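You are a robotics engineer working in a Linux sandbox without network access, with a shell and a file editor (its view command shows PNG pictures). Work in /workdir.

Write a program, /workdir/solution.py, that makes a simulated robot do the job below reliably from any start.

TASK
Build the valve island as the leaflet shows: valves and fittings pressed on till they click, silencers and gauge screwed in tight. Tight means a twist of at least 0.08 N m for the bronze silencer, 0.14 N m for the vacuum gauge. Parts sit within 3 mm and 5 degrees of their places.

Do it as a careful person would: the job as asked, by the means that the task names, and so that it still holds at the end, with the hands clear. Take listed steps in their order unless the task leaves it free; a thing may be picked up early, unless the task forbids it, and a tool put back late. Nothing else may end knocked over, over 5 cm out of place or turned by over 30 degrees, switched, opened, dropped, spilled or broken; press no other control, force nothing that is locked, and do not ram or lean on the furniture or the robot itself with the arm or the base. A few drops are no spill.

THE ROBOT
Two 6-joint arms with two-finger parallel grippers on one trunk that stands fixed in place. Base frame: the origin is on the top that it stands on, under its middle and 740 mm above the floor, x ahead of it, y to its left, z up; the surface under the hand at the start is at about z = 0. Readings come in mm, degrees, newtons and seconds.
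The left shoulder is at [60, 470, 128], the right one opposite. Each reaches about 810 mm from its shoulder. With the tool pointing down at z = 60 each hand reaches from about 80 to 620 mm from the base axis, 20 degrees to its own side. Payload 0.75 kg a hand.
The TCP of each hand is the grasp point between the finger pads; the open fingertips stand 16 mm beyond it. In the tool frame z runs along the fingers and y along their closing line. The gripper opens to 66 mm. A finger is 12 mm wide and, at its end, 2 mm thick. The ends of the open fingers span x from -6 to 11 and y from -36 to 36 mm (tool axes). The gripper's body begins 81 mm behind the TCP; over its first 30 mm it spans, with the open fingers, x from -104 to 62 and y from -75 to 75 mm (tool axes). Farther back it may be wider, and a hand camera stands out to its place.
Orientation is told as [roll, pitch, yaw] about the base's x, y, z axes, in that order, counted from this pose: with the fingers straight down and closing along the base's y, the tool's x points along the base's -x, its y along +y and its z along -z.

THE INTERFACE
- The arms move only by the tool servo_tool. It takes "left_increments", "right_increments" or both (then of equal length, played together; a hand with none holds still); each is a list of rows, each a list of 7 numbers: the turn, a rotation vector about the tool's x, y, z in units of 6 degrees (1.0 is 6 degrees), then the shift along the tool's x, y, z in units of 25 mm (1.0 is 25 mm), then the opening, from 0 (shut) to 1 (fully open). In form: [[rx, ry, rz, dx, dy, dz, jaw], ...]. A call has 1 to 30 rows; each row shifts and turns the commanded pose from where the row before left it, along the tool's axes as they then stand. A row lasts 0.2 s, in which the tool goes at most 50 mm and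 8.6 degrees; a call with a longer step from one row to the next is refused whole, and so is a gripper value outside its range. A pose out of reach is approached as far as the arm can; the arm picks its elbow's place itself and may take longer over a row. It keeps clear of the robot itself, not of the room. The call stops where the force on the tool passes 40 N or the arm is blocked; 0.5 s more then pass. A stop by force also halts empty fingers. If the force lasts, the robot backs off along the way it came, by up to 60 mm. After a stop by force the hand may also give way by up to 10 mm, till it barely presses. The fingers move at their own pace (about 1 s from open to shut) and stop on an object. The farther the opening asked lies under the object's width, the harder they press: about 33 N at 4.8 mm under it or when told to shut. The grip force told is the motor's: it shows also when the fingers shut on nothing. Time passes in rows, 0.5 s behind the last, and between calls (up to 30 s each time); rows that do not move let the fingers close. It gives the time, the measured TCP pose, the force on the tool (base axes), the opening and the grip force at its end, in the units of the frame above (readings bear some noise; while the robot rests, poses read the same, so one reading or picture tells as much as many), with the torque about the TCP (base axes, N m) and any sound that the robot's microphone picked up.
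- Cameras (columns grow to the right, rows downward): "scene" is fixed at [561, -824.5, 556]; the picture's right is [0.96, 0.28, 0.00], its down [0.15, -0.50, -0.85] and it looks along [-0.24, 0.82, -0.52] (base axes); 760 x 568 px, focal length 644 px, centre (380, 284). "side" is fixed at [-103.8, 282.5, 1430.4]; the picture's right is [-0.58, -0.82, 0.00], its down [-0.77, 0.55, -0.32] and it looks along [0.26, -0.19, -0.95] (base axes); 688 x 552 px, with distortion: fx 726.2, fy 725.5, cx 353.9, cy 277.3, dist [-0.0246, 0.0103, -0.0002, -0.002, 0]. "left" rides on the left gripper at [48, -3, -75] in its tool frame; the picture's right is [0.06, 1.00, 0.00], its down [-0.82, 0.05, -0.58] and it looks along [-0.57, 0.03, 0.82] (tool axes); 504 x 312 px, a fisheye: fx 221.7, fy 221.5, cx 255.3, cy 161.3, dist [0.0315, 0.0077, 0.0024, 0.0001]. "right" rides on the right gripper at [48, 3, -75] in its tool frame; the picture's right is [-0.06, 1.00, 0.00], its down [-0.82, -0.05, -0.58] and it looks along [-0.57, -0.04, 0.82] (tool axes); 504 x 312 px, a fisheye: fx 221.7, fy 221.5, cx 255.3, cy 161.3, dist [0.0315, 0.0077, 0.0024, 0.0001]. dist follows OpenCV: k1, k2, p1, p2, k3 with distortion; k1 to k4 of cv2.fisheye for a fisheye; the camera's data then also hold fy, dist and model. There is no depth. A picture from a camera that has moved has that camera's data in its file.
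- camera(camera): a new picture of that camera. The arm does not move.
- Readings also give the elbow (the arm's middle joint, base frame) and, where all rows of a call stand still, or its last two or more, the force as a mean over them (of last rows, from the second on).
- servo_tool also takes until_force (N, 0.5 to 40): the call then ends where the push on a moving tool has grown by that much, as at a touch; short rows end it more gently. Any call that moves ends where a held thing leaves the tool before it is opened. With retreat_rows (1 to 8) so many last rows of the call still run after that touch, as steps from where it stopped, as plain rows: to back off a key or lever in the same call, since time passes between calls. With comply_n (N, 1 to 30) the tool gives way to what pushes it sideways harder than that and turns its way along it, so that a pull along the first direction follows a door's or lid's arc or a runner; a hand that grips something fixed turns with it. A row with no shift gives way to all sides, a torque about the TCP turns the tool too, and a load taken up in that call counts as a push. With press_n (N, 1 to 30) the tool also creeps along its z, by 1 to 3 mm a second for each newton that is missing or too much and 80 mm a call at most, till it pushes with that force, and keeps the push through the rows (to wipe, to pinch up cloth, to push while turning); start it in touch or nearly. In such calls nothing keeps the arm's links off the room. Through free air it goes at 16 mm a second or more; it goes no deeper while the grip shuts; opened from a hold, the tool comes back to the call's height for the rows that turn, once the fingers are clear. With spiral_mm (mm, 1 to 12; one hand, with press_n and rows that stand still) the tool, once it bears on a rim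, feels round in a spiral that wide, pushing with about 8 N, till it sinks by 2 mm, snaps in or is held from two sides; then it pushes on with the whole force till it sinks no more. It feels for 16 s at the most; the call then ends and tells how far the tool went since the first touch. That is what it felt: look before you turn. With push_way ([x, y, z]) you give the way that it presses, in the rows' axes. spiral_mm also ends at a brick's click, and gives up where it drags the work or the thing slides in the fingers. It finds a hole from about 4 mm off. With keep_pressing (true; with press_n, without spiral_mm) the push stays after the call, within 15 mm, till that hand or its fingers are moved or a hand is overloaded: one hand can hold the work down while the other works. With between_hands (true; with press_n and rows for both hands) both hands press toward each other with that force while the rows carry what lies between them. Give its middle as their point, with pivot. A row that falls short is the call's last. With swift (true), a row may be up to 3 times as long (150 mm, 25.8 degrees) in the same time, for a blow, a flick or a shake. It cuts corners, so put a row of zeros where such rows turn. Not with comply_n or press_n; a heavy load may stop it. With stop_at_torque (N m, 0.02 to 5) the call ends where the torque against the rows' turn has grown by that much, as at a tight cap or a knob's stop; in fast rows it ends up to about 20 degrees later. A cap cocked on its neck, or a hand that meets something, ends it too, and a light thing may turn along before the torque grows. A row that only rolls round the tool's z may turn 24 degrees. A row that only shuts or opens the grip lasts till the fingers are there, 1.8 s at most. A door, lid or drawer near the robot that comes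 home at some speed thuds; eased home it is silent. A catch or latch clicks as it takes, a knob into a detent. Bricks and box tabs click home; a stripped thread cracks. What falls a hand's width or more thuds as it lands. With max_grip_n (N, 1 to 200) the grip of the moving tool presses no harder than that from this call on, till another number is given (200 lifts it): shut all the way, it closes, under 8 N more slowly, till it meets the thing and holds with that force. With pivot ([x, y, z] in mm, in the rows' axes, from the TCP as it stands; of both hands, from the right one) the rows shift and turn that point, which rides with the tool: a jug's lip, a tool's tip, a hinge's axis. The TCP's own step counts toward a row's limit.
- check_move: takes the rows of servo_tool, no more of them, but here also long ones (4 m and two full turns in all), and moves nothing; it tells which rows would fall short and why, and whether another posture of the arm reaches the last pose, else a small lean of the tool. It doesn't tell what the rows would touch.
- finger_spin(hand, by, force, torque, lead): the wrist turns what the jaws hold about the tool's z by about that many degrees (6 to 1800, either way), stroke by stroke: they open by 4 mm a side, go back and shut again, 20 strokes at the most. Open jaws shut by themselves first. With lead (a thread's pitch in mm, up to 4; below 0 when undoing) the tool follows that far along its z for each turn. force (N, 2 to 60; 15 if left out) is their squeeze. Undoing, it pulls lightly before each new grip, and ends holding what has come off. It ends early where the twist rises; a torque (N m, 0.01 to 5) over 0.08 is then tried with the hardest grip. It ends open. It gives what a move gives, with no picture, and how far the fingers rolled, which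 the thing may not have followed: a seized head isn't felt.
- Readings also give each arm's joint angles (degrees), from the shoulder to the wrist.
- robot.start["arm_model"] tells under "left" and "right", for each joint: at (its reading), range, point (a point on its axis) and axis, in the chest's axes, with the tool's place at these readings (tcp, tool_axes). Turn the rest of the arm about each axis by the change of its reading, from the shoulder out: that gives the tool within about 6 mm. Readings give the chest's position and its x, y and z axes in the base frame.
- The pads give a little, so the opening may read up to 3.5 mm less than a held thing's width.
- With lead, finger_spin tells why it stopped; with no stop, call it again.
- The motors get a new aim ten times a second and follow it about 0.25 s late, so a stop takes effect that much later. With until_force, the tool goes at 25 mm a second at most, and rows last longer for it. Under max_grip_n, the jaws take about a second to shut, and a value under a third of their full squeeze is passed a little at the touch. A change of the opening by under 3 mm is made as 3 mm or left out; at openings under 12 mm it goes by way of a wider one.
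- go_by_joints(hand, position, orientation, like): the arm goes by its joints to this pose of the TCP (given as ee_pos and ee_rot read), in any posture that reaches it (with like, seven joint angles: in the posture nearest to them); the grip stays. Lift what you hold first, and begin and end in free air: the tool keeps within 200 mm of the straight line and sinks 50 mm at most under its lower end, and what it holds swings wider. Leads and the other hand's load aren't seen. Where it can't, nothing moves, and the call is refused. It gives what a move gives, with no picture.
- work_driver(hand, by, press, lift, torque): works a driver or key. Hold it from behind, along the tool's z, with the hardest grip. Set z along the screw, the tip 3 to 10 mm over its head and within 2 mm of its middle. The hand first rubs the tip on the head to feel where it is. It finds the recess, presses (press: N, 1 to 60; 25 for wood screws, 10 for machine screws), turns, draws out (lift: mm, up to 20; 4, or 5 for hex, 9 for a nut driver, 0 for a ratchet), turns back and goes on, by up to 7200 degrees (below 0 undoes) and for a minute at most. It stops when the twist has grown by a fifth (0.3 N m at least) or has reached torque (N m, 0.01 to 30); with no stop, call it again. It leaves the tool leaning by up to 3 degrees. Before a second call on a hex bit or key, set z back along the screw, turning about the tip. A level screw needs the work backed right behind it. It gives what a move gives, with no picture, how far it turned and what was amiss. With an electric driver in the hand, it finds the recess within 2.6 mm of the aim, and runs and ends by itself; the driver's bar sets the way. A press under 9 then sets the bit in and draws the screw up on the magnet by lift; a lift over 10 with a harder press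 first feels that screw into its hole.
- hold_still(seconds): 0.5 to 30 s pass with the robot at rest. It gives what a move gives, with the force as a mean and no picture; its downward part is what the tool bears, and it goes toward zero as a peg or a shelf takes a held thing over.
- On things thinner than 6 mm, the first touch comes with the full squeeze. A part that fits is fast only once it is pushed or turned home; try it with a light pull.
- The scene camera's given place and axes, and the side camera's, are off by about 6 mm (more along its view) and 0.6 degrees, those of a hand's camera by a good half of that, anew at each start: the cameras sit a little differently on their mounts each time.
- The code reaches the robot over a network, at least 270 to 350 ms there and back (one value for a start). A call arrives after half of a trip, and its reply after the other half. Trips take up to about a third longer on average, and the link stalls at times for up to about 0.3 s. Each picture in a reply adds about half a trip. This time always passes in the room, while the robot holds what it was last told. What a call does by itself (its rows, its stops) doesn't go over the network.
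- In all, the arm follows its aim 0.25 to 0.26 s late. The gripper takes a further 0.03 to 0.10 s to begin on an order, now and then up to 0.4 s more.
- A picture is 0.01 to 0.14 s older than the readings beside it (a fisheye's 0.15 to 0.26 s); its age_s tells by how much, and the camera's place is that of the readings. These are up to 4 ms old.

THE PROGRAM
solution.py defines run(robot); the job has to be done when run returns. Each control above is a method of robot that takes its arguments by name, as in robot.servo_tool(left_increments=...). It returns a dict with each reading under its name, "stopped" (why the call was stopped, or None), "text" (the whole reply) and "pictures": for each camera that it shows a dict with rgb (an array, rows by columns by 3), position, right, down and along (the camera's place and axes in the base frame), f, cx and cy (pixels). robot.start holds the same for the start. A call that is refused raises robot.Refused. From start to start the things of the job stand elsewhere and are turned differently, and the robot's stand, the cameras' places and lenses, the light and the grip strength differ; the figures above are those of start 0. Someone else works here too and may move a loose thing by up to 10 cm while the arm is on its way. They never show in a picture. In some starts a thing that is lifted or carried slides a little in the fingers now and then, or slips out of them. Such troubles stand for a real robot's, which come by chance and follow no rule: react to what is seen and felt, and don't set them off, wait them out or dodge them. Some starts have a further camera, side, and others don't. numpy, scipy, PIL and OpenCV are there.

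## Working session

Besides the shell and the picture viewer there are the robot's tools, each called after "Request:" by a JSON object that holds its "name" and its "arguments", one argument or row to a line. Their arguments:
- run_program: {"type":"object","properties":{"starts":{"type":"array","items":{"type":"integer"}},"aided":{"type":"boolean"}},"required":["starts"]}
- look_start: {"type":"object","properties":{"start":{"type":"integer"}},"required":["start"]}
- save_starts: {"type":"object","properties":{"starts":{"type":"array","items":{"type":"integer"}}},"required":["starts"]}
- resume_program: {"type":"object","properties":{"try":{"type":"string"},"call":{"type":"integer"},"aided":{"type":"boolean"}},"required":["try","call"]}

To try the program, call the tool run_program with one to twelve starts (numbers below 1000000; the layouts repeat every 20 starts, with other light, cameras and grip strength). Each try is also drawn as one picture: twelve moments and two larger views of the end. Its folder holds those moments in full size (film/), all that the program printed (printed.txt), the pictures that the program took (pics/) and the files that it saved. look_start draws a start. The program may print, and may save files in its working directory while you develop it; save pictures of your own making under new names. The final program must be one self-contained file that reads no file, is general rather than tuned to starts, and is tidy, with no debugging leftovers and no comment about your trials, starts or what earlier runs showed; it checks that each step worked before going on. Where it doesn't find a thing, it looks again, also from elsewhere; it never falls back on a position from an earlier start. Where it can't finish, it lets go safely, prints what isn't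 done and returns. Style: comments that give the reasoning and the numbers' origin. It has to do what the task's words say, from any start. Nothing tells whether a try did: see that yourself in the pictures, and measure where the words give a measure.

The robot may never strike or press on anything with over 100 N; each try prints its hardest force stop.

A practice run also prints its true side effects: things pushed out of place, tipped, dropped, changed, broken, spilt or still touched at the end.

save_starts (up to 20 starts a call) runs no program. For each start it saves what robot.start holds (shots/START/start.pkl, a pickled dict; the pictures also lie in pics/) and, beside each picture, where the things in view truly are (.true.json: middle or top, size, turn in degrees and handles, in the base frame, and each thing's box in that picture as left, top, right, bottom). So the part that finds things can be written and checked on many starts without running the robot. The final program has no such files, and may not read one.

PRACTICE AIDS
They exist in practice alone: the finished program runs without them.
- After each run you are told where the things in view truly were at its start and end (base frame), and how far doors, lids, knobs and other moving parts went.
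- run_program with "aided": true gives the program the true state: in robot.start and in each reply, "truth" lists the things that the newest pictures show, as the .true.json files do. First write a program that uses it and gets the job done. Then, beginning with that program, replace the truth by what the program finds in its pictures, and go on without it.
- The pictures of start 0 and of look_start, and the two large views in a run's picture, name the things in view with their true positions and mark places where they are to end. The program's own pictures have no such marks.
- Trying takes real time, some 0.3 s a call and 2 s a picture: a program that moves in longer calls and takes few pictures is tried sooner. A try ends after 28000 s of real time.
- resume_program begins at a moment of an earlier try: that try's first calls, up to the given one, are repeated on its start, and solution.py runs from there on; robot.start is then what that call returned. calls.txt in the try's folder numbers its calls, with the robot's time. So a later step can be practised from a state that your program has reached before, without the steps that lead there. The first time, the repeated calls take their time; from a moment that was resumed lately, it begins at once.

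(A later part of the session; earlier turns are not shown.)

Request:
{"name": "run_program", "arguments": {
  "starts": [121,122,123,124,125,126,127,128,129,130]
}}

```text
start 121: the program ran to its end; ended at 2332 s after 1302 calls; force stops 0; side effects: none; picture: runs/035_start121/film.png
truly, at the start (base frame, mm): manifold block middle [417.0, 74.0, 25.0], turned -91.0 degrees; valve seal middle [414.0, 491.0, 18.0], turned -87.0 degrees; valve seal middle [418.0, 435.0, 18.0], turned -87.0 degrees; valve seal middle [421.0, 379.0, 18.0], turned -87.0 degrees; valve seal middle [425.0, 323.0, 18.0], turned -87.0 degrees; solenoid valve middle [487.0, -238.0, 19.0], turned 62.0 degrees; push-in fitting middle [239.0, 319.0, 16.0], turned 80.0 degrees; solenoid valve middle [532.0, -348.0, 14.0], turned -17.0 degrees; push-in fitting middle [275.0, 422.0, 16.0], turned 30.0 degrees; solenoid valve middle [240.0, -346.0, 19.0], turned -90.0 degrees; push-in fitting middle [278.0, 488.0, 16.0], turned 9.0 degrees; solenoid valve middle [492.0, -167.0, 19.0], turned 2.0 degrees; push-in fitting middle [354.0, 333.0, 16.0], turned -163.0 degrees; bronze silencer middle [289.0, -214.0, 18.0], turned -17.0 degrees; bronze silencer middle [214.0, -184.0, 10.0], turned 166.0 degrees; vacuum gauge middle [417.0, -322.0, 29.0], turned 1.0 degrees
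truly, at the end (base frame, mm): manifold block middle [417.0, 73.0, 25.0], turned -91.0 degrees; valve seal middle [436.0, 95.0, 37.0], turned -92.0 degrees; valve seal middle [435.0, 51.0, 37.0], turned -91.0 degrees; valve seal middle [437.0, 139.0, 37.0], turned -91.0 degrees; valve seal middle [434.0, 7.0, 37.0], turned -90.0 degrees; solenoid valve middle [436.0, 95.0, 66.0], turned -91.0 degrees; push-in fitting middle [382.0, 96.0, 41.0], turned -158.0 degrees; solenoid valve middle [434.0, 7.0, 66.0], turned -91.0 degrees; push-in fitting middle [383.0, 140.0, 41.0], turned 160.0 degrees; solenoid valve middle [437.0, 139.0, 66.0], turned -91.0 degrees; push-in fitting middle [381.0, 52.0, 41.0], turned -165.0 degrees; solenoid valve middle [435.0, 51.0, 66.0], turned -91.0 degrees; push-in fitting middle [380.0, 8.0, 41.0], turned -166.0 degrees; bronze silencer middle [392.0, 196.0, 50.0], turned -11.0 degrees; bronze silencer middle [448.0, 195.0, 50.0], turned -15.0 degrees; vacuum gauge middle [415.0, -49.0, 48.0], turned 59.0 degrees
Trouble: the arm was stopped on its way.
Trouble: a bronze silencer has slipped out of the fingers.
The valve island is built.

start 122: the program ran to its end; ended at 2186 s after 1189 calls; force stops 0; side effects: none; picture: runs/035_start122/film.png
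truly, at the start (base frame, mm): manifold block middle [359.0, -10.0, 25.0], turned -79.0 degrees; valve seal middle [430.0, 383.0, 18.0], turned -90.0 degrees; valve seal middle [430.0, 327.0, 18.0], turned -90.0 degrees; valve seal middle [430.0, 271.0, 18.0], turned -90.0 degrees; valve seal middle [430.0, 215.0, 18.0], turned -90.0 degrees; solenoid valve middle [392.0, -239.0, 19.0], turned -169.0 degrees; push-in fitting middle [542.0, 329.0, 8.0], turned 153.0 degrees; solenoid valve middle [244.0, -316.0, 19.0], turned 125.0 degrees; push-in fitting middle [225.0, 144.0, 8.0], turned 157.0 degrees; solenoid valve middle [363.0, -365.0, 19.0], turned -101.0 degrees; push-in fitting middle [289.0, 449.0, 8.0], turned -69.0 degrees; solenoid valve middle [537.0, -341.0, 11.0], turned -106.0 degrees; push-in fitting middle [347.0, 391.0, 16.0], turned -64.0 degrees; bronze silencer middle [226.0, -433.0, 10.0], turned 12.0 degrees; bronze silencer middle [331.0, -455.0, 10.0], turned -86.0 degrees; vacuum gauge middle [274.0, -368.0, 29.0], turned -100.0 degrees
truly, at the end (base frame, mm): manifold block middle [359.0, -10.0, 25.0], turned -79.0 degrees; valve seal middle [373.0, 15.0, 37.0], turned -79.0 degrees; valve seal middle [364.0, 58.0, 37.0], turned -79.0 degrees; valve seal middle [389.0, -71.0, 37.0], turned -79.0 degrees; valve seal middle [381.0, -28.0, 37.0], turned 101.0 degrees; solenoid valve middle [381.0, -29.0, 66.0], turned -79.0 degrees; push-in fitting middle [319.0, 5.0, 41.0], turned 105.0 degrees; solenoid valve middle [364.0, 58.0, 66.0], turned -78.0 degrees; push-in fitting middle [328.0, -38.0, 41.0], turned 153.0 degrees; solenoid valve middle [373.0, 15.0, 66.0], turned -79.0 degrees; push-in fitting middle [311.0, 48.0,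 41.0], turned 39.0 degrees; solenoid valve middle [389.0, -72.0, 66.0], turned -79.0 degrees; push-in fitting middle [336.0, -82.0, 41.0], turned -169.0 degrees; bronze silencer middle [309.0, 105.0, 50.0], turned -169.0 degrees; bronze silencer middle [364.0, 115.0, 50.0], turned 104.0 degrees; vacuum gauge middle [382.0, -130.0, 48.0], turned -93.0 degrees
Trouble: a push-in fitting is not where it was.
The valve island is built.

start 123: the program ran to its end; ended at 2507 s after 1389 calls; force stops 0; side effects: none; picture: runs/035_start123/film.png
truly, at the start (base frame, mm): manifold block middle [367.0, -7.0, 25.0], turned -84.0 degrees; valve seal middle [430.0, 383.0, 18.0], turned -90.0 degrees; valve seal middle [430.0, 327.0, 18.0], turned -90.0 degrees; valve seal middle [430.0, 271.0, 18.0], turned -90.0 degrees; valve seal middle [430.0, 215.0, 18.0], turned -90.0 degrees; solenoid valve middle [218.0, -358.0, 17.0], turned -179.0 degrees; push-in fitting middle [338.0, 201.0, 16.0], turned 96.0 degrees; solenoid valve middle [430.0, -350.0, 19.0], turned 46.0 degrees; push-in fitting middle [248.0, 171.0, 10.0], turned -114.0 degrees; solenoid valve middle [515.0, -327.0, 15.0], turned 1.0 degrees; push-in fitting middle [295.0, 447.0, 8.0], turned 80.0 degrees; solenoid valve middle [214.0, -263.0, 17.0], turned -179.0 degrees; push-in fitting middle [236.0, 443.0, 8.0], turned -49.0 degrees; bronze silencer middle [376.0, -431.0, 18.0], turned 85.0 degrees; bronze silencer middle [425.0, -232.0, 18.0], turned -23.0 degrees; vacuum gauge middle [520.0, -422.0, 21.0], turned -136.0 degrees
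truly, at the end (base frame, mm): manifold block middle [367.0, -7.0, 25.0], turned -84.0 degrees; valve seal middle [393.0, -70.0, 37.0], turned -83.0 degrees; valve seal middle [388.0, -27.0, 37.0], turned -85.0 degrees; valve seal middle [383.0, 17.0, 37.0], turned -84.0 degrees; valve seal middle [378.0, 61.0, 37.0], turned -85.0 degrees; solenoid valve middle [393.0, -71.0, 66.0], turned -83.0 degrees; push-in fitting middle [339.0, -76.0, 41.0], turned 164.0 degrees; solenoid valve middle [378.0, 61.0, 66.0], turned -83.0 degrees; push-in fitting middle [334.0, -33.0, 41.0], turned -168.0 degrees; solenoid valve middle [388.0, -27.0, 66.0], turned -83.0 degrees; push-in fitting middle [324.0, 55.0, 41.0], turned 2.0 degrees; solenoid valve middle [383.0, 17.0, 66.0], turned -83.0 degrees; push-in fitting middle [329.0, 11.0, 41.0], turned 48.0 degrees; bronze silencer middle [326.0, 111.0, 50.0], turned 111.0 degrees; bronze silencer middle [381.0, 118.0, 50.0], turned 99.0 degrees; vacuum gauge middle [381.0, -128.0, 48.0], turned -125.0 degrees
Trouble: a place is out of reach.
Trouble: a place is out of reach.
Trouble: a valve seal is still in the hand.
Trouble: a place is out of reach.
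Trouble: a valve seal is still in the hand.
Trouble: a place is out of reach.
Trouble: a valve seal is still in the hand.
Trouble: a place is out of reach.
Trouble: a valve seal is still in the hand.
Trouble: a place is out of reach.
Trouble: a valve seal is still in the hand.
Trouble: a place is out of reach.
Trouble: a valve seal is still in the hand.
Trouble: a solenoid valve is not where it was.
The valve island is built.

start 124: the program ran to its end; ended at 1998 s after 1154 calls; force stops 0; side effects: none; picture: runs/035_start124/film.png
truly, at the start (base frame, mm): manifold block middle [403.0, -11.0, 25.0], turned -90.0 degrees; valve seal middle [427.0, 383.0, 18.0], turned -95.0 degrees; valve seal middle [421.0, 327.0, 18.0], turned -95.0 degrees; valve seal middle [416.0, 272.0, 18.0], turned -95.0 degrees; valve seal middle [411.0, 216.0, 18.0], turned -95.0 degrees; solenoid valve middle [486.0, -416.0, 17.0], turned 0.0 degrees; push-in fitting middle [478.0, 374.0, 16.0], turned 120.0 degrees; solenoid valve middle [249.0, -248.0, 19.0], turned 5.0 degrees; push-in fitting middle [228.0, 131.0, 8.0], turned -69.0 degrees; solenoid valve middle [396.0, -411.0, 19.0], turned -90.0 degrees; push-in fitting middle [226.0, 203.0, 16.0], turned -48.0 degrees; solenoid valve middle [379.0, -242.0, 19.0], turned 61.0 degrees; push-in fitting middle [473.0, 228.0, 16.0], turned 156.0 degrees; bronze silencer middle [231.0, -357.0, 18.0], turned 111.0 degrees; bronze silencer middle [235.0, -304.0, 18.0], turned -108.0 degrees; vacuum gauge middle [314.0, -372.0, 29.0], turned -56.0 degrees
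truly, at the end (base frame, mm): manifold block middle [403.0, -11.0, 25.0], turned -90.0 degrees; valve seal middle [421.0, -76.0, 37.0], turned -90.0 degrees; valve seal middle [422.0, 55.0, 37.0], turned -91.0 degrees; valve seal middle [421.0, 12.0, 37.0], turned -91.0 degrees; valve seal middle [421.0, -32.0, 37.0], turned -91.0 degrees; solenoid valve middle [421.0, -77.0, 66.0], turned -90.0 degrees; push-in fitting middle [367.0, -32.0, 41.0], turned 171.0 degrees; solenoid valve middle [421.0, 11.0, 66.0], turned -89.0 degrees; push-in fitting middle [367.0, 12.0, 41.0], turned 136.0 degrees; solenoid valve middle [421.0, -33.0, 66.0], turned -90.0 degrees; push-in fitting middle [368.0, 56.0, 41.0], turned -176.0 degrees; solenoid valve middle [422.0, 55.0, 66.0], turned -90.0 degrees; push-in fitting middle [367.0, -76.0, 41.0], turned 147.0 degrees; bronze silencer middle [376.0, 112.0, 50.0], turned 106.0 degrees; bronze silencer middle [432.0, 111.0, 50.0], turned 89.0 degrees; vacuum gauge middle [402.0, -133.0, 48.0], turned -57.0 degrees
The valve island is built.

start 125: the program ran to its end; ended at 2236 s after 1251 calls; force stops 0; side effects: none; picture: runs/035_start125/film.png
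truly, at the start (base frame, mm): manifold block middle [390.0, -12.0, 25.0], turned -90.0 degrees; valve seal middle [430.0, 383.0, 18.0], turned -90.0 degrees; valve seal middle [430.0, 327.0, 18.0], turned -90.0 degrees; valve seal middle [430.0, 271.0, 18.0], turned -90.0 degrees; valve seal middle [430.0, 215.0, 18.0], turned -90.0 degrees; solenoid valve middle [213.0, -320.0, 18.0], turned -175.0 degrees; push-in fitting middle [420.0, 441.0, 8.0], turned 95.0 degrees; solenoid valve middle [488.0, -282.0, 16.0], turned 5.0 degrees; push-in fitting middle [454.0, 157.0, 8.0], turned -83.0 degrees; solenoid valve middle [521.0, -362.0, 14.0], turned -1.0 degrees; push-in fitting middle [482.0, 58.0, 8.0], turned 162.0 degrees; solenoid valve middle [375.0, -275.0, 19.0], turned -3.0 degrees; push-in fitting middle [518.0, 263.0, 8.0], turned 60.0 degrees; bronze silencer middle [226.0, -264.0, 18.0], turned 51.0 degrees; bronze silencer middle [215.0, -423.0, 10.0], turned 11.0 degrees; vacuum gauge middle [499.0, -425.0, 21.0], turned 103.0 degrees
truly, at the end (base frame, mm): manifold block middle [390.0, -12.0, 25.0], turned -90.0 degrees; valve seal middle [408.0, 54.0, 37.0], turned -90.0 degrees; valve seal middle [408.0, 10.0, 37.0], turned -91.0 degrees; valve seal middle [408.0, -35.0, 37.0], turned -90.0 degrees; valve seal middle [408.0, -78.0, 37.0], turned -90.0 degrees; solenoid valve middle [408.0, -78.0, 66.0], turned -90.0 degrees; push-in fitting middle [354.0, -78.0, 41.0], turned -178.0 degrees; solenoid valve middle [408.0, -34.0, 66.0], turned -90.0 degrees; push-in fitting middle [354.0, 54.0, 41.0], turned -57.0 degrees; solenoid valve middle [408.0, 10.0, 66.0], turned -89.0 degrees; push-in fitting middle [354.0, 10.0, 41.0], turned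 -158.0 degrees; solenoid valve middle [408.0, 54.0, 66.0], turned -90.0 degrees; push-in fitting middle [354.0, -34.0, 41.0], turned -159.0 degrees; bronze silencer middle [418.0, 110.0, 50.0], turned 109.0 degrees; bronze silencer middle [362.0, 110.0, 50.0], turned 125.0 degrees; vacuum gauge middle [390.0, -134.0, 48.0], turned 65.0 degrees
The valve island is built.

start 126: the program ran to its end; ended at 2202 s after 1254 calls; force stops 0; side effects: none; picture: runs/035_start126/film.png
truly, at the start (base frame, mm): manifold block middle [401.0, -15.0, 25.0], turned -91.0 degrees; valve seal middle [427.0, 392.0, 18.0], turned -92.0 degrees; valve seal middle [425.0, 336.0, 18.0], turned -92.0 degrees; valve seal middle [424.0, 280.0, 18.0], turned -92.0 degrees; valve seal middle [422.0, 224.0, 18.0], turned -92.0 degrees; solenoid valve middle [346.0, -366.0, 19.0], turned 86.0 degrees; push-in fitting middle [508.0, 399.0, 8.0], turned 21.0 degrees; solenoid valve middle [450.0, -305.0, 19.0], turned 73.0 degrees; push-in fitting middle [477.0, 273.0, 16.0], turned 115.0 degrees; solenoid valve middle [595.0, -359.0, 11.0], turned 77.0 degrees; push-in fitting middle [221.0, 354.0, 8.0], turned -177.0 degrees; solenoid valve middle [202.0, -335.0, 15.0], turned 176.0 degrees; push-in fitting middle [477.0, 181.0, 14.0], turned -70.0 degrees; bronze silencer middle [237.0, -283.0, 18.0], turned -49.0 degrees; bronze silencer middle [346.0, -466.0, 10.0], turned -71.0 degrees; vacuum gauge middle [324.0, -218.0, 29.0], turned 101.0 degrees
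truly, at the end (base frame, mm): manifold block middle [401.0, -15.0, 25.0], turned -91.0 degrees; valve seal middle [418.0, -82.0, 37.0], turned 89.0 degrees; valve seal middle [419.0, 6.0, 37.0], turned -92.0 degrees; valve seal middle [420.0, 51.0, 37.0], turned -91.0 degrees; valve seal middle [419.0, -38.0, 37.0], turned -90.0 degrees; solenoid valve middle [419.0, 6.0, 66.0], turned -90.0 degrees; push-in fitting middle [365.0, 7.0, 41.0], turned 155.0 degrees; solenoid valve middle [419.0, 50.0, 66.0], turned -91.0 degrees; push-in fitting middle [364.0, -81.0, 41.0], turned -176.0 degrees; solenoid valve middle [419.0, -38.0, 66.0], turned -91.0 degrees; push-in fitting middle [365.0, 51.0, 41.0], turned 105.0 degrees; solenoid valve middle [418.0, -82.0, 66.0], turned -90.0 degrees; push-in fitting middle [365.0, -37.0, 41.0], turned 148.0 degrees; bronze silencer middle [430.0, 106.0, 50.0], turned -26.0 degrees; bronze silencer middle [374.0, 107.0, 50.0], turned -105.0 degrees; vacuum gauge middle [400.0, -137.0, 48.0], turned 107.0 degrees
The valve island is built.

start 127: the program ran to its end; ended at 2152 s after 1158 calls; force stops 0; side effects: none; picture: runs/035_start127/film.png
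truly, at the start (base frame, mm): manifold block middle [390.0, 88.0, 25.0], turned -90.0 degrees; valve seal middle [422.0, 482.0, 18.0], turned -91.0 degrees; valve seal middle [421.0, 426.0, 18.0], turned -91.0 degrees; valve seal middle [420.0, 370.0, 18.0], turned -91.0 degrees; valve seal middle [419.0, 314.0, 18.0], turned -91.0 degrees; solenoid valve middle [239.0, -190.0, 19.0], turned -180.0 degrees; push-in fitting middle [261.0, 336.0, 16.0], turned 47.0 degrees; solenoid valve middle [455.0, -235.0, 19.0], turned -10.0 degrees; push-in fitting middle [318.0, 284.0, 16.0], turned 89.0 degrees; solenoid valve middle [615.0, -197.0, 11.0], turned -40.0 degrees; push-in fitting middle [430.0, 534.0, 9.0], turned 83.0 degrees; solenoid valve middle [292.0, -121.0, 19.0], turned 121.0 degrees; push-in fitting middle [541.0, 325.0, 8.0], turned -35.0 degrees; bronze silencer middle [470.0, -102.0, 18.0], turned -12.0 degrees; bronze silencer middle [418.0, -142.0, 18.0], turned 136.0 degrees; vacuum gauge middle [280.0, -325.0, 29.0], turned 21.0 degrees
truly, at the end (base frame, mm): manifold block middle [390.0, 88.0, 25.0], turned -90.0 degrees; valve seal middle [408.0, 66.0, 37.0], turned -91.0 degrees; valve seal middle [408.0, 21.0, 37.0], turned -90.0 degrees; valve seal middle [408.0, 110.0, 37.0], turned -91.0 degrees; valve seal middle [407.0, 154.0, 37.0], turned -89.0 degrees; solenoid valve middle [408.0, 66.0, 66.0], turned -90.0 degrees; push-in fitting middle [354.0, 110.0, 41.0], turned 177.0 degrees; solenoid valve middle [408.0, 110.0, 66.0], turned -89.0 degrees; push-in fitting middle [354.0, 66.0, 41.0], turned 171.0 degrees; solenoid valve middle [408.0, 22.0, 66.0], turned -90.0 degrees; push-in fitting middle [354.0, 22.0, 41.0],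 turned -161.0 degrees; solenoid valve middle [408.0, 154.0, 66.0], turned -90.0 degrees; push-in fitting middle [354.0, 154.0, 41.0], turned 152.0 degrees; bronze silencer middle [362.0, 210.0, 50.0], turned 135.0 degrees; bronze silencer middle [418.0, 210.0, 50.0], turned -30.0 degrees; vacuum gauge middle [390.0, -34.0, 48.0], turned 76.0 degrees
Trouble: a solenoid valve has slipped out of the fingers.
The valve island is built.

start 128: the program ran to its end; ended at 2237 s after 1283 calls; force stops 0; side effects: none; picture: runs/035_start128/film.png
truly, at the start (base frame, mm): manifold block middle [390.0, 48.0, 25.0], turned -95.0 degrees; valve seal middle [430.0, 433.0, 18.0], turned -90.0 degrees; valve seal middle [430.0, 377.0, 18.0], turned -90.0 degrees; valve seal middle [430.0, 321.0, 18.0], turned -90.0 degrees; valve seal middle [430.0, 265.0, 18.0], turned -90.0 degrees; solenoid valve middle [349.0, -165.0, 19.0], turned 124.0 degrees; push-in fitting middle [370.0, 443.0, 16.0], turned -89.0 degrees; solenoid valve middle [466.0, -384.0, 19.0], turned -98.0 degrees; push-in fitting middle [251.0, 244.0, 16.0], turned 123.0 degrees; solenoid valve middle [251.0, -191.0, 19.0], turned 103.0 degrees; push-in fitting middle [269.0, 381.0, 16.0], turned 53.0 degrees; solenoid valve middle [250.0, -308.0, 19.0], turned 137.0 degrees; push-in fitting middle [327.0, 449.0, 16.0], turned -42.0 degrees; bronze silencer middle [422.0, -296.0, 18.0], turned -52.0 degrees; bronze silencer middle [409.0, -351.0, 18.0], turned 113.0 degrees; vacuum gauge middle [231.0, -388.0, 21.0], turned -88.0 degrees
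truly, at the end (base frame, mm): manifold block middle [390.0, 48.0, 25.0], turned -95.0 degrees; valve seal middle [410.0, 68.0, 37.0], turned -95.0 degrees; valve seal middle [402.0, -19.0, 37.0], turned -95.0 degrees; valve seal middle [406.0, 24.0, 37.0], turned -95.0 degrees; valve seal middle [413.0, 112.0, 37.0], turned -95.0 degrees; solenoid valve middle [402.0, -20.0, 66.0], turned -95.0 degrees; push-in fitting middle [349.0, -15.0, 41.0], turned -147.0 degrees; solenoid valve middle [409.0, 68.0, 66.0], turned -95.0 degrees; push-in fitting middle [356.0, 72.0, 41.0], turned 163.0 degrees; solenoid valve middle [413.0, 112.0, 66.0], turned -94.0 degrees; push-in fitting middle [352.0, 28.0, 41.0], turned 170.0 degrees; solenoid valve middle [406.0, 24.0, 66.0], turned -94.0 degrees; push-in fitting middle [359.0, 116.0, 41.0], turned -165.0 degrees; bronze silencer middle [372.0, 171.0, 50.0], turned 134.0 degrees; bronze silencer middle [427.0, 167.0, 50.0], turned -34.0 degrees; vacuum gauge middle [380.0, -74.0, 48.0], turned -103.0 degrees
Trouble: a solenoid valve has slipped out of the fingers.
The valve island is built.

start 129: the program ran to its end; ended at 2335 s after 1296 calls; force stops 0; side effects: none; picture: runs/035_start129/film.png
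truly, at the start (base frame, mm): manifold block middle [368.0, 100.0, 25.0], turned -89.0 degrees; valve seal middle [430.0, 483.0, 18.0], turned -90.0 degrees; valve seal middle [430.0, 427.0, 18.0], turned -90.0 degrees; valve seal middle [430.0, 371.0, 18.0], turned -90.0 degrees; valve seal middle [430.0, 315.0, 18.0], turned -90.0 degrees; solenoid valve middle [412.0, -115.0, 19.0], turned -3.0 degrees; push-in fitting middle [403.0, 541.0, 8.0], turned -145.0 degrees; solenoid valve middle [414.0, -194.0, 35.0], turned -90.0 degrees; push-in fitting middle [232.0, 322.0, 10.0], turned -174.0 degrees; solenoid valve middle [203.0, -240.0, 16.0], turned 180.0 degrees; push-in fitting middle [276.0, 410.0, 16.0], turned 144.0 degrees; solenoid valve middle [427.0, -336.0, 19.0], turned -64.0 degrees; push-in fitting middle [484.0, 156.0, 8.0], turned 59.0 degrees; bronze silencer middle [492.0, -206.0, 16.0], turned 127.0 degrees; bronze silencer middle [504.0, -339.0, 10.0], turned -49.0 degrees; vacuum gauge middle [283.0, -137.0, 29.0], turned -131.0 degrees
truly, at the end (base frame, mm): manifold block middle [367.0, 100.0, 25.0], turned -89.0 degrees; valve seal middle [384.0, 166.0, 37.0], turned -88.0 degrees; valve seal middle [385.0, 122.0, 37.0], turned -89.0 degrees; valve seal middle [387.0, 34.0, 37.0], turned -89.0 degrees; valve seal middle [386.0, 78.0, 37.0], turned -88.0 degrees; solenoid valve middle [385.0, 122.0, 66.0], turned -88.0 degrees; push-in fitting middle [330.0, 165.0, 41.0], turned 168.0 degrees; solenoid valve middle [384.0, 167.0, 66.0], turned -89.0 degrees; push-in fitting middle [332.0, 77.0, 41.0], turned 180.0 degrees; solenoid valve middle [386.0, 78.0, 66.0], turned -88.0 degrees; push-in fitting middle [333.0, 33.0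, 41.0], turned 145.0 degrees; solenoid valve middle [387.0, 34.0, 66.0], turned -89.0 degrees; push-in fitting middle [331.0, 121.0, 41.0], turned -173.0 degrees; bronze silencer middle [392.0, 223.0, 50.0], turned -39.0 degrees; bronze silencer middle [336.0, 221.0, 50.0], turned 123.0 degrees; vacuum gauge middle [370.0, -22.0, 48.0], turned 179.0 degrees
Trouble: the arm was stopped on its way.
The valve island is built.

start 130: the program ran to its end; ended at 2187 s after 1187 calls; force stops 0; side effects: none; picture: runs/035_start130/film.png
truly, at the start (base frame, mm): manifold block middle [376.0, 35.0, 25.0], turned -81.0 degrees; valve seal middle [430.0, 433.0, 18.0], turned -90.0 degrees; valve seal middle [430.0, 377.0, 18.0], turned -90.0 degrees; valve seal middle [430.0, 321.0, 18.0], turned -90.0 degrees; valve seal middle [430.0, 265.0, 18.0], turned -90.0 degrees; solenoid valve middle [250.0, -250.0, 19.0], turned 71.0 degrees; push-in fitting middle [261.0, 269.0, 16.0], turned 147.0 degrees; solenoid valve middle [485.0, -284.0, 19.0], turned -78.0 degrees; push-in fitting middle [354.0, 487.0, 8.0], turned -163.0 degrees; solenoid valve middle [222.0, -333.0, 16.0], turned -178.0 degrees; push-in fitting middle [346.0, 421.0, 16.0], turned 43.0 degrees; solenoid valve middle [524.0, -317.0, 16.0], turned -35.0 degrees; push-in fitting middle [249.0, 427.0, 16.0], turned -141.0 degrees; bronze silencer middle [511.0, -367.0, 10.0], turned -162.0 degrees; bronze silencer middle [331.0, -185.0, 18.0], turned -115.0 degrees; vacuum gauge middle [342.0, -382.0, 29.0], turned -48.0 degrees
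truly, at the end (base frame, mm): manifold block middle [376.0, 35.0, 25.0], turned -81.0 degrees; valve seal middle [382.0, 103.0, 37.0], turned -81.0 degrees; valve seal middle [390.0, 60.0, 37.0], turned -80.0 degrees; valve seal middle [397.0, 16.0, 37.0], turned -81.0 degrees; valve seal middle [404.0, -27.0, 37.0], turned -81.0 degrees; solenoid valve middle [383.0, 103.0, 66.0], turned -81.0 degrees; push-in fitting middle [351.0, -36.0, 41.0], turned 176.0 degrees; solenoid valve middle [390.0, 60.0, 66.0], turned -80.0 degrees; push-in fitting middle [329.0, 94.0, 41.0], turned 148.0 degrees; solenoid valve middle [404.0, -28.0, 66.0], turned -81.0 degrees; push-in fitting middle [336.0, 51.0, 41.0], turned -165.0 degrees; solenoid valve middle [397.0, 16.0, 66.0], turned -81.0 degrees; push-in fitting middle [344.0, 8.0, 41.0], turned -141.0 degrees; bronze silencer middle [384.0, 160.0, 50.0], turned -47.0 degrees; bronze silencer middle [328.0, 151.0, 50.0], turned 130.0 degrees; vacuum gauge middle [395.0, -85.0, 48.0], turned -61.0 degrees
Trouble: a solenoid valve has slipped out of the fingers.
Trouble: a bronze silencer is not where it was.
The valve island is built.
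```

```bash
cd /workdir && cmp solution.py tmp/solution_035.py && echo same && python -c "import ast;ast.parse(open('solution.py').read());print('parses')" && wc -l solution.py && grep -nE "open\(|pickle|truth|DBG|imwrite|np\.save|np\.load" solution.py; for s in 121 122 123 124 125 126 127 128 129 130; do echo "== $s"; cat runs/035_start$s/printed.txt | head -40; done
```

```text
same
parses
2410 solution.py
== 121
Trouble: the arm was stopped on its way.
Trouble: a bronze silencer has slipped out of the fingers.
The valve island is built.
== 122
Trouble: a push-in fitting is not where it was.
The valve island is built.
== 123
Trouble: a place is out of reach.
Trouble: a place is out of reach.
Trouble: a valve seal is still in the hand.
Trouble: a place is out of reach.
Trouble: a valve seal is still in the hand.
Trouble: a place is out of reach.
Trouble: a valve seal is still in the hand.
Trouble: a place is out of reach.
Trouble: a valve seal is still in the hand.
Trouble: a place is out of reach.
Trouble: a valve seal is still in the hand.
Trouble: a place is out of reach.
Trouble: a valve seal is still in the hand.
Trouble: a solenoid valve is not where it was.
The valve island is built.
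== 124
The valve island is built.
== 125
The valve island is built.
== 126
The valve island is built.
== 127
Trouble: a solenoid valve has slipped out of the fingers.
The valve island is built.
== 128
Trouble: a solenoid valve has slipped out of the fingers.
The valve island is built.
== 129
Trouble: the arm was stopped on its way.
The valve island is built.
== 130
Trouble: a solenoid valve has slipped out of the fingers.
Trouble: a bronze silencer is not where it was.
The valve island is built.
```

View /workdir/runs/035_start123/film.png

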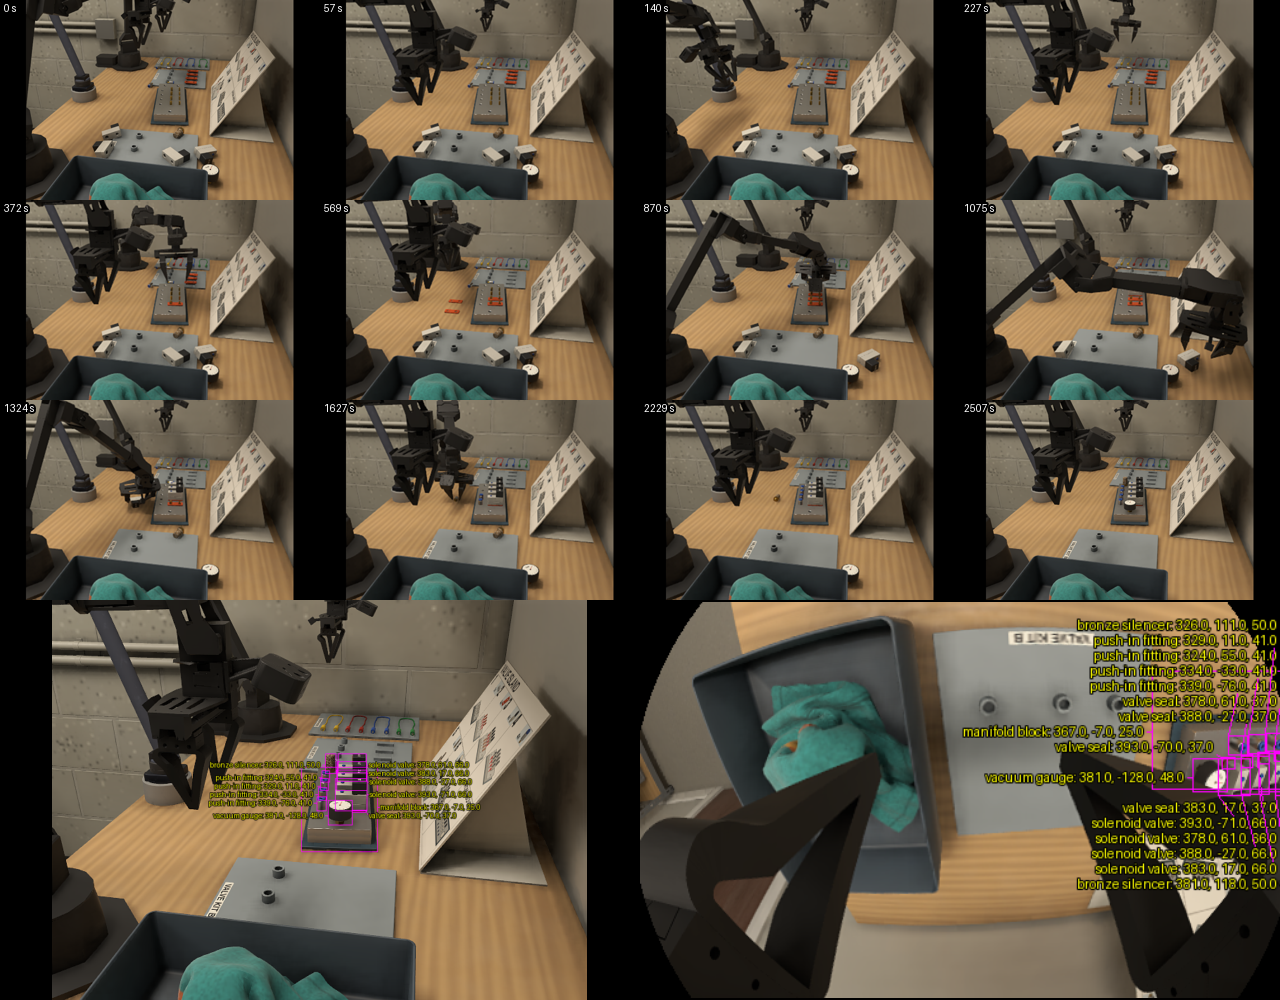

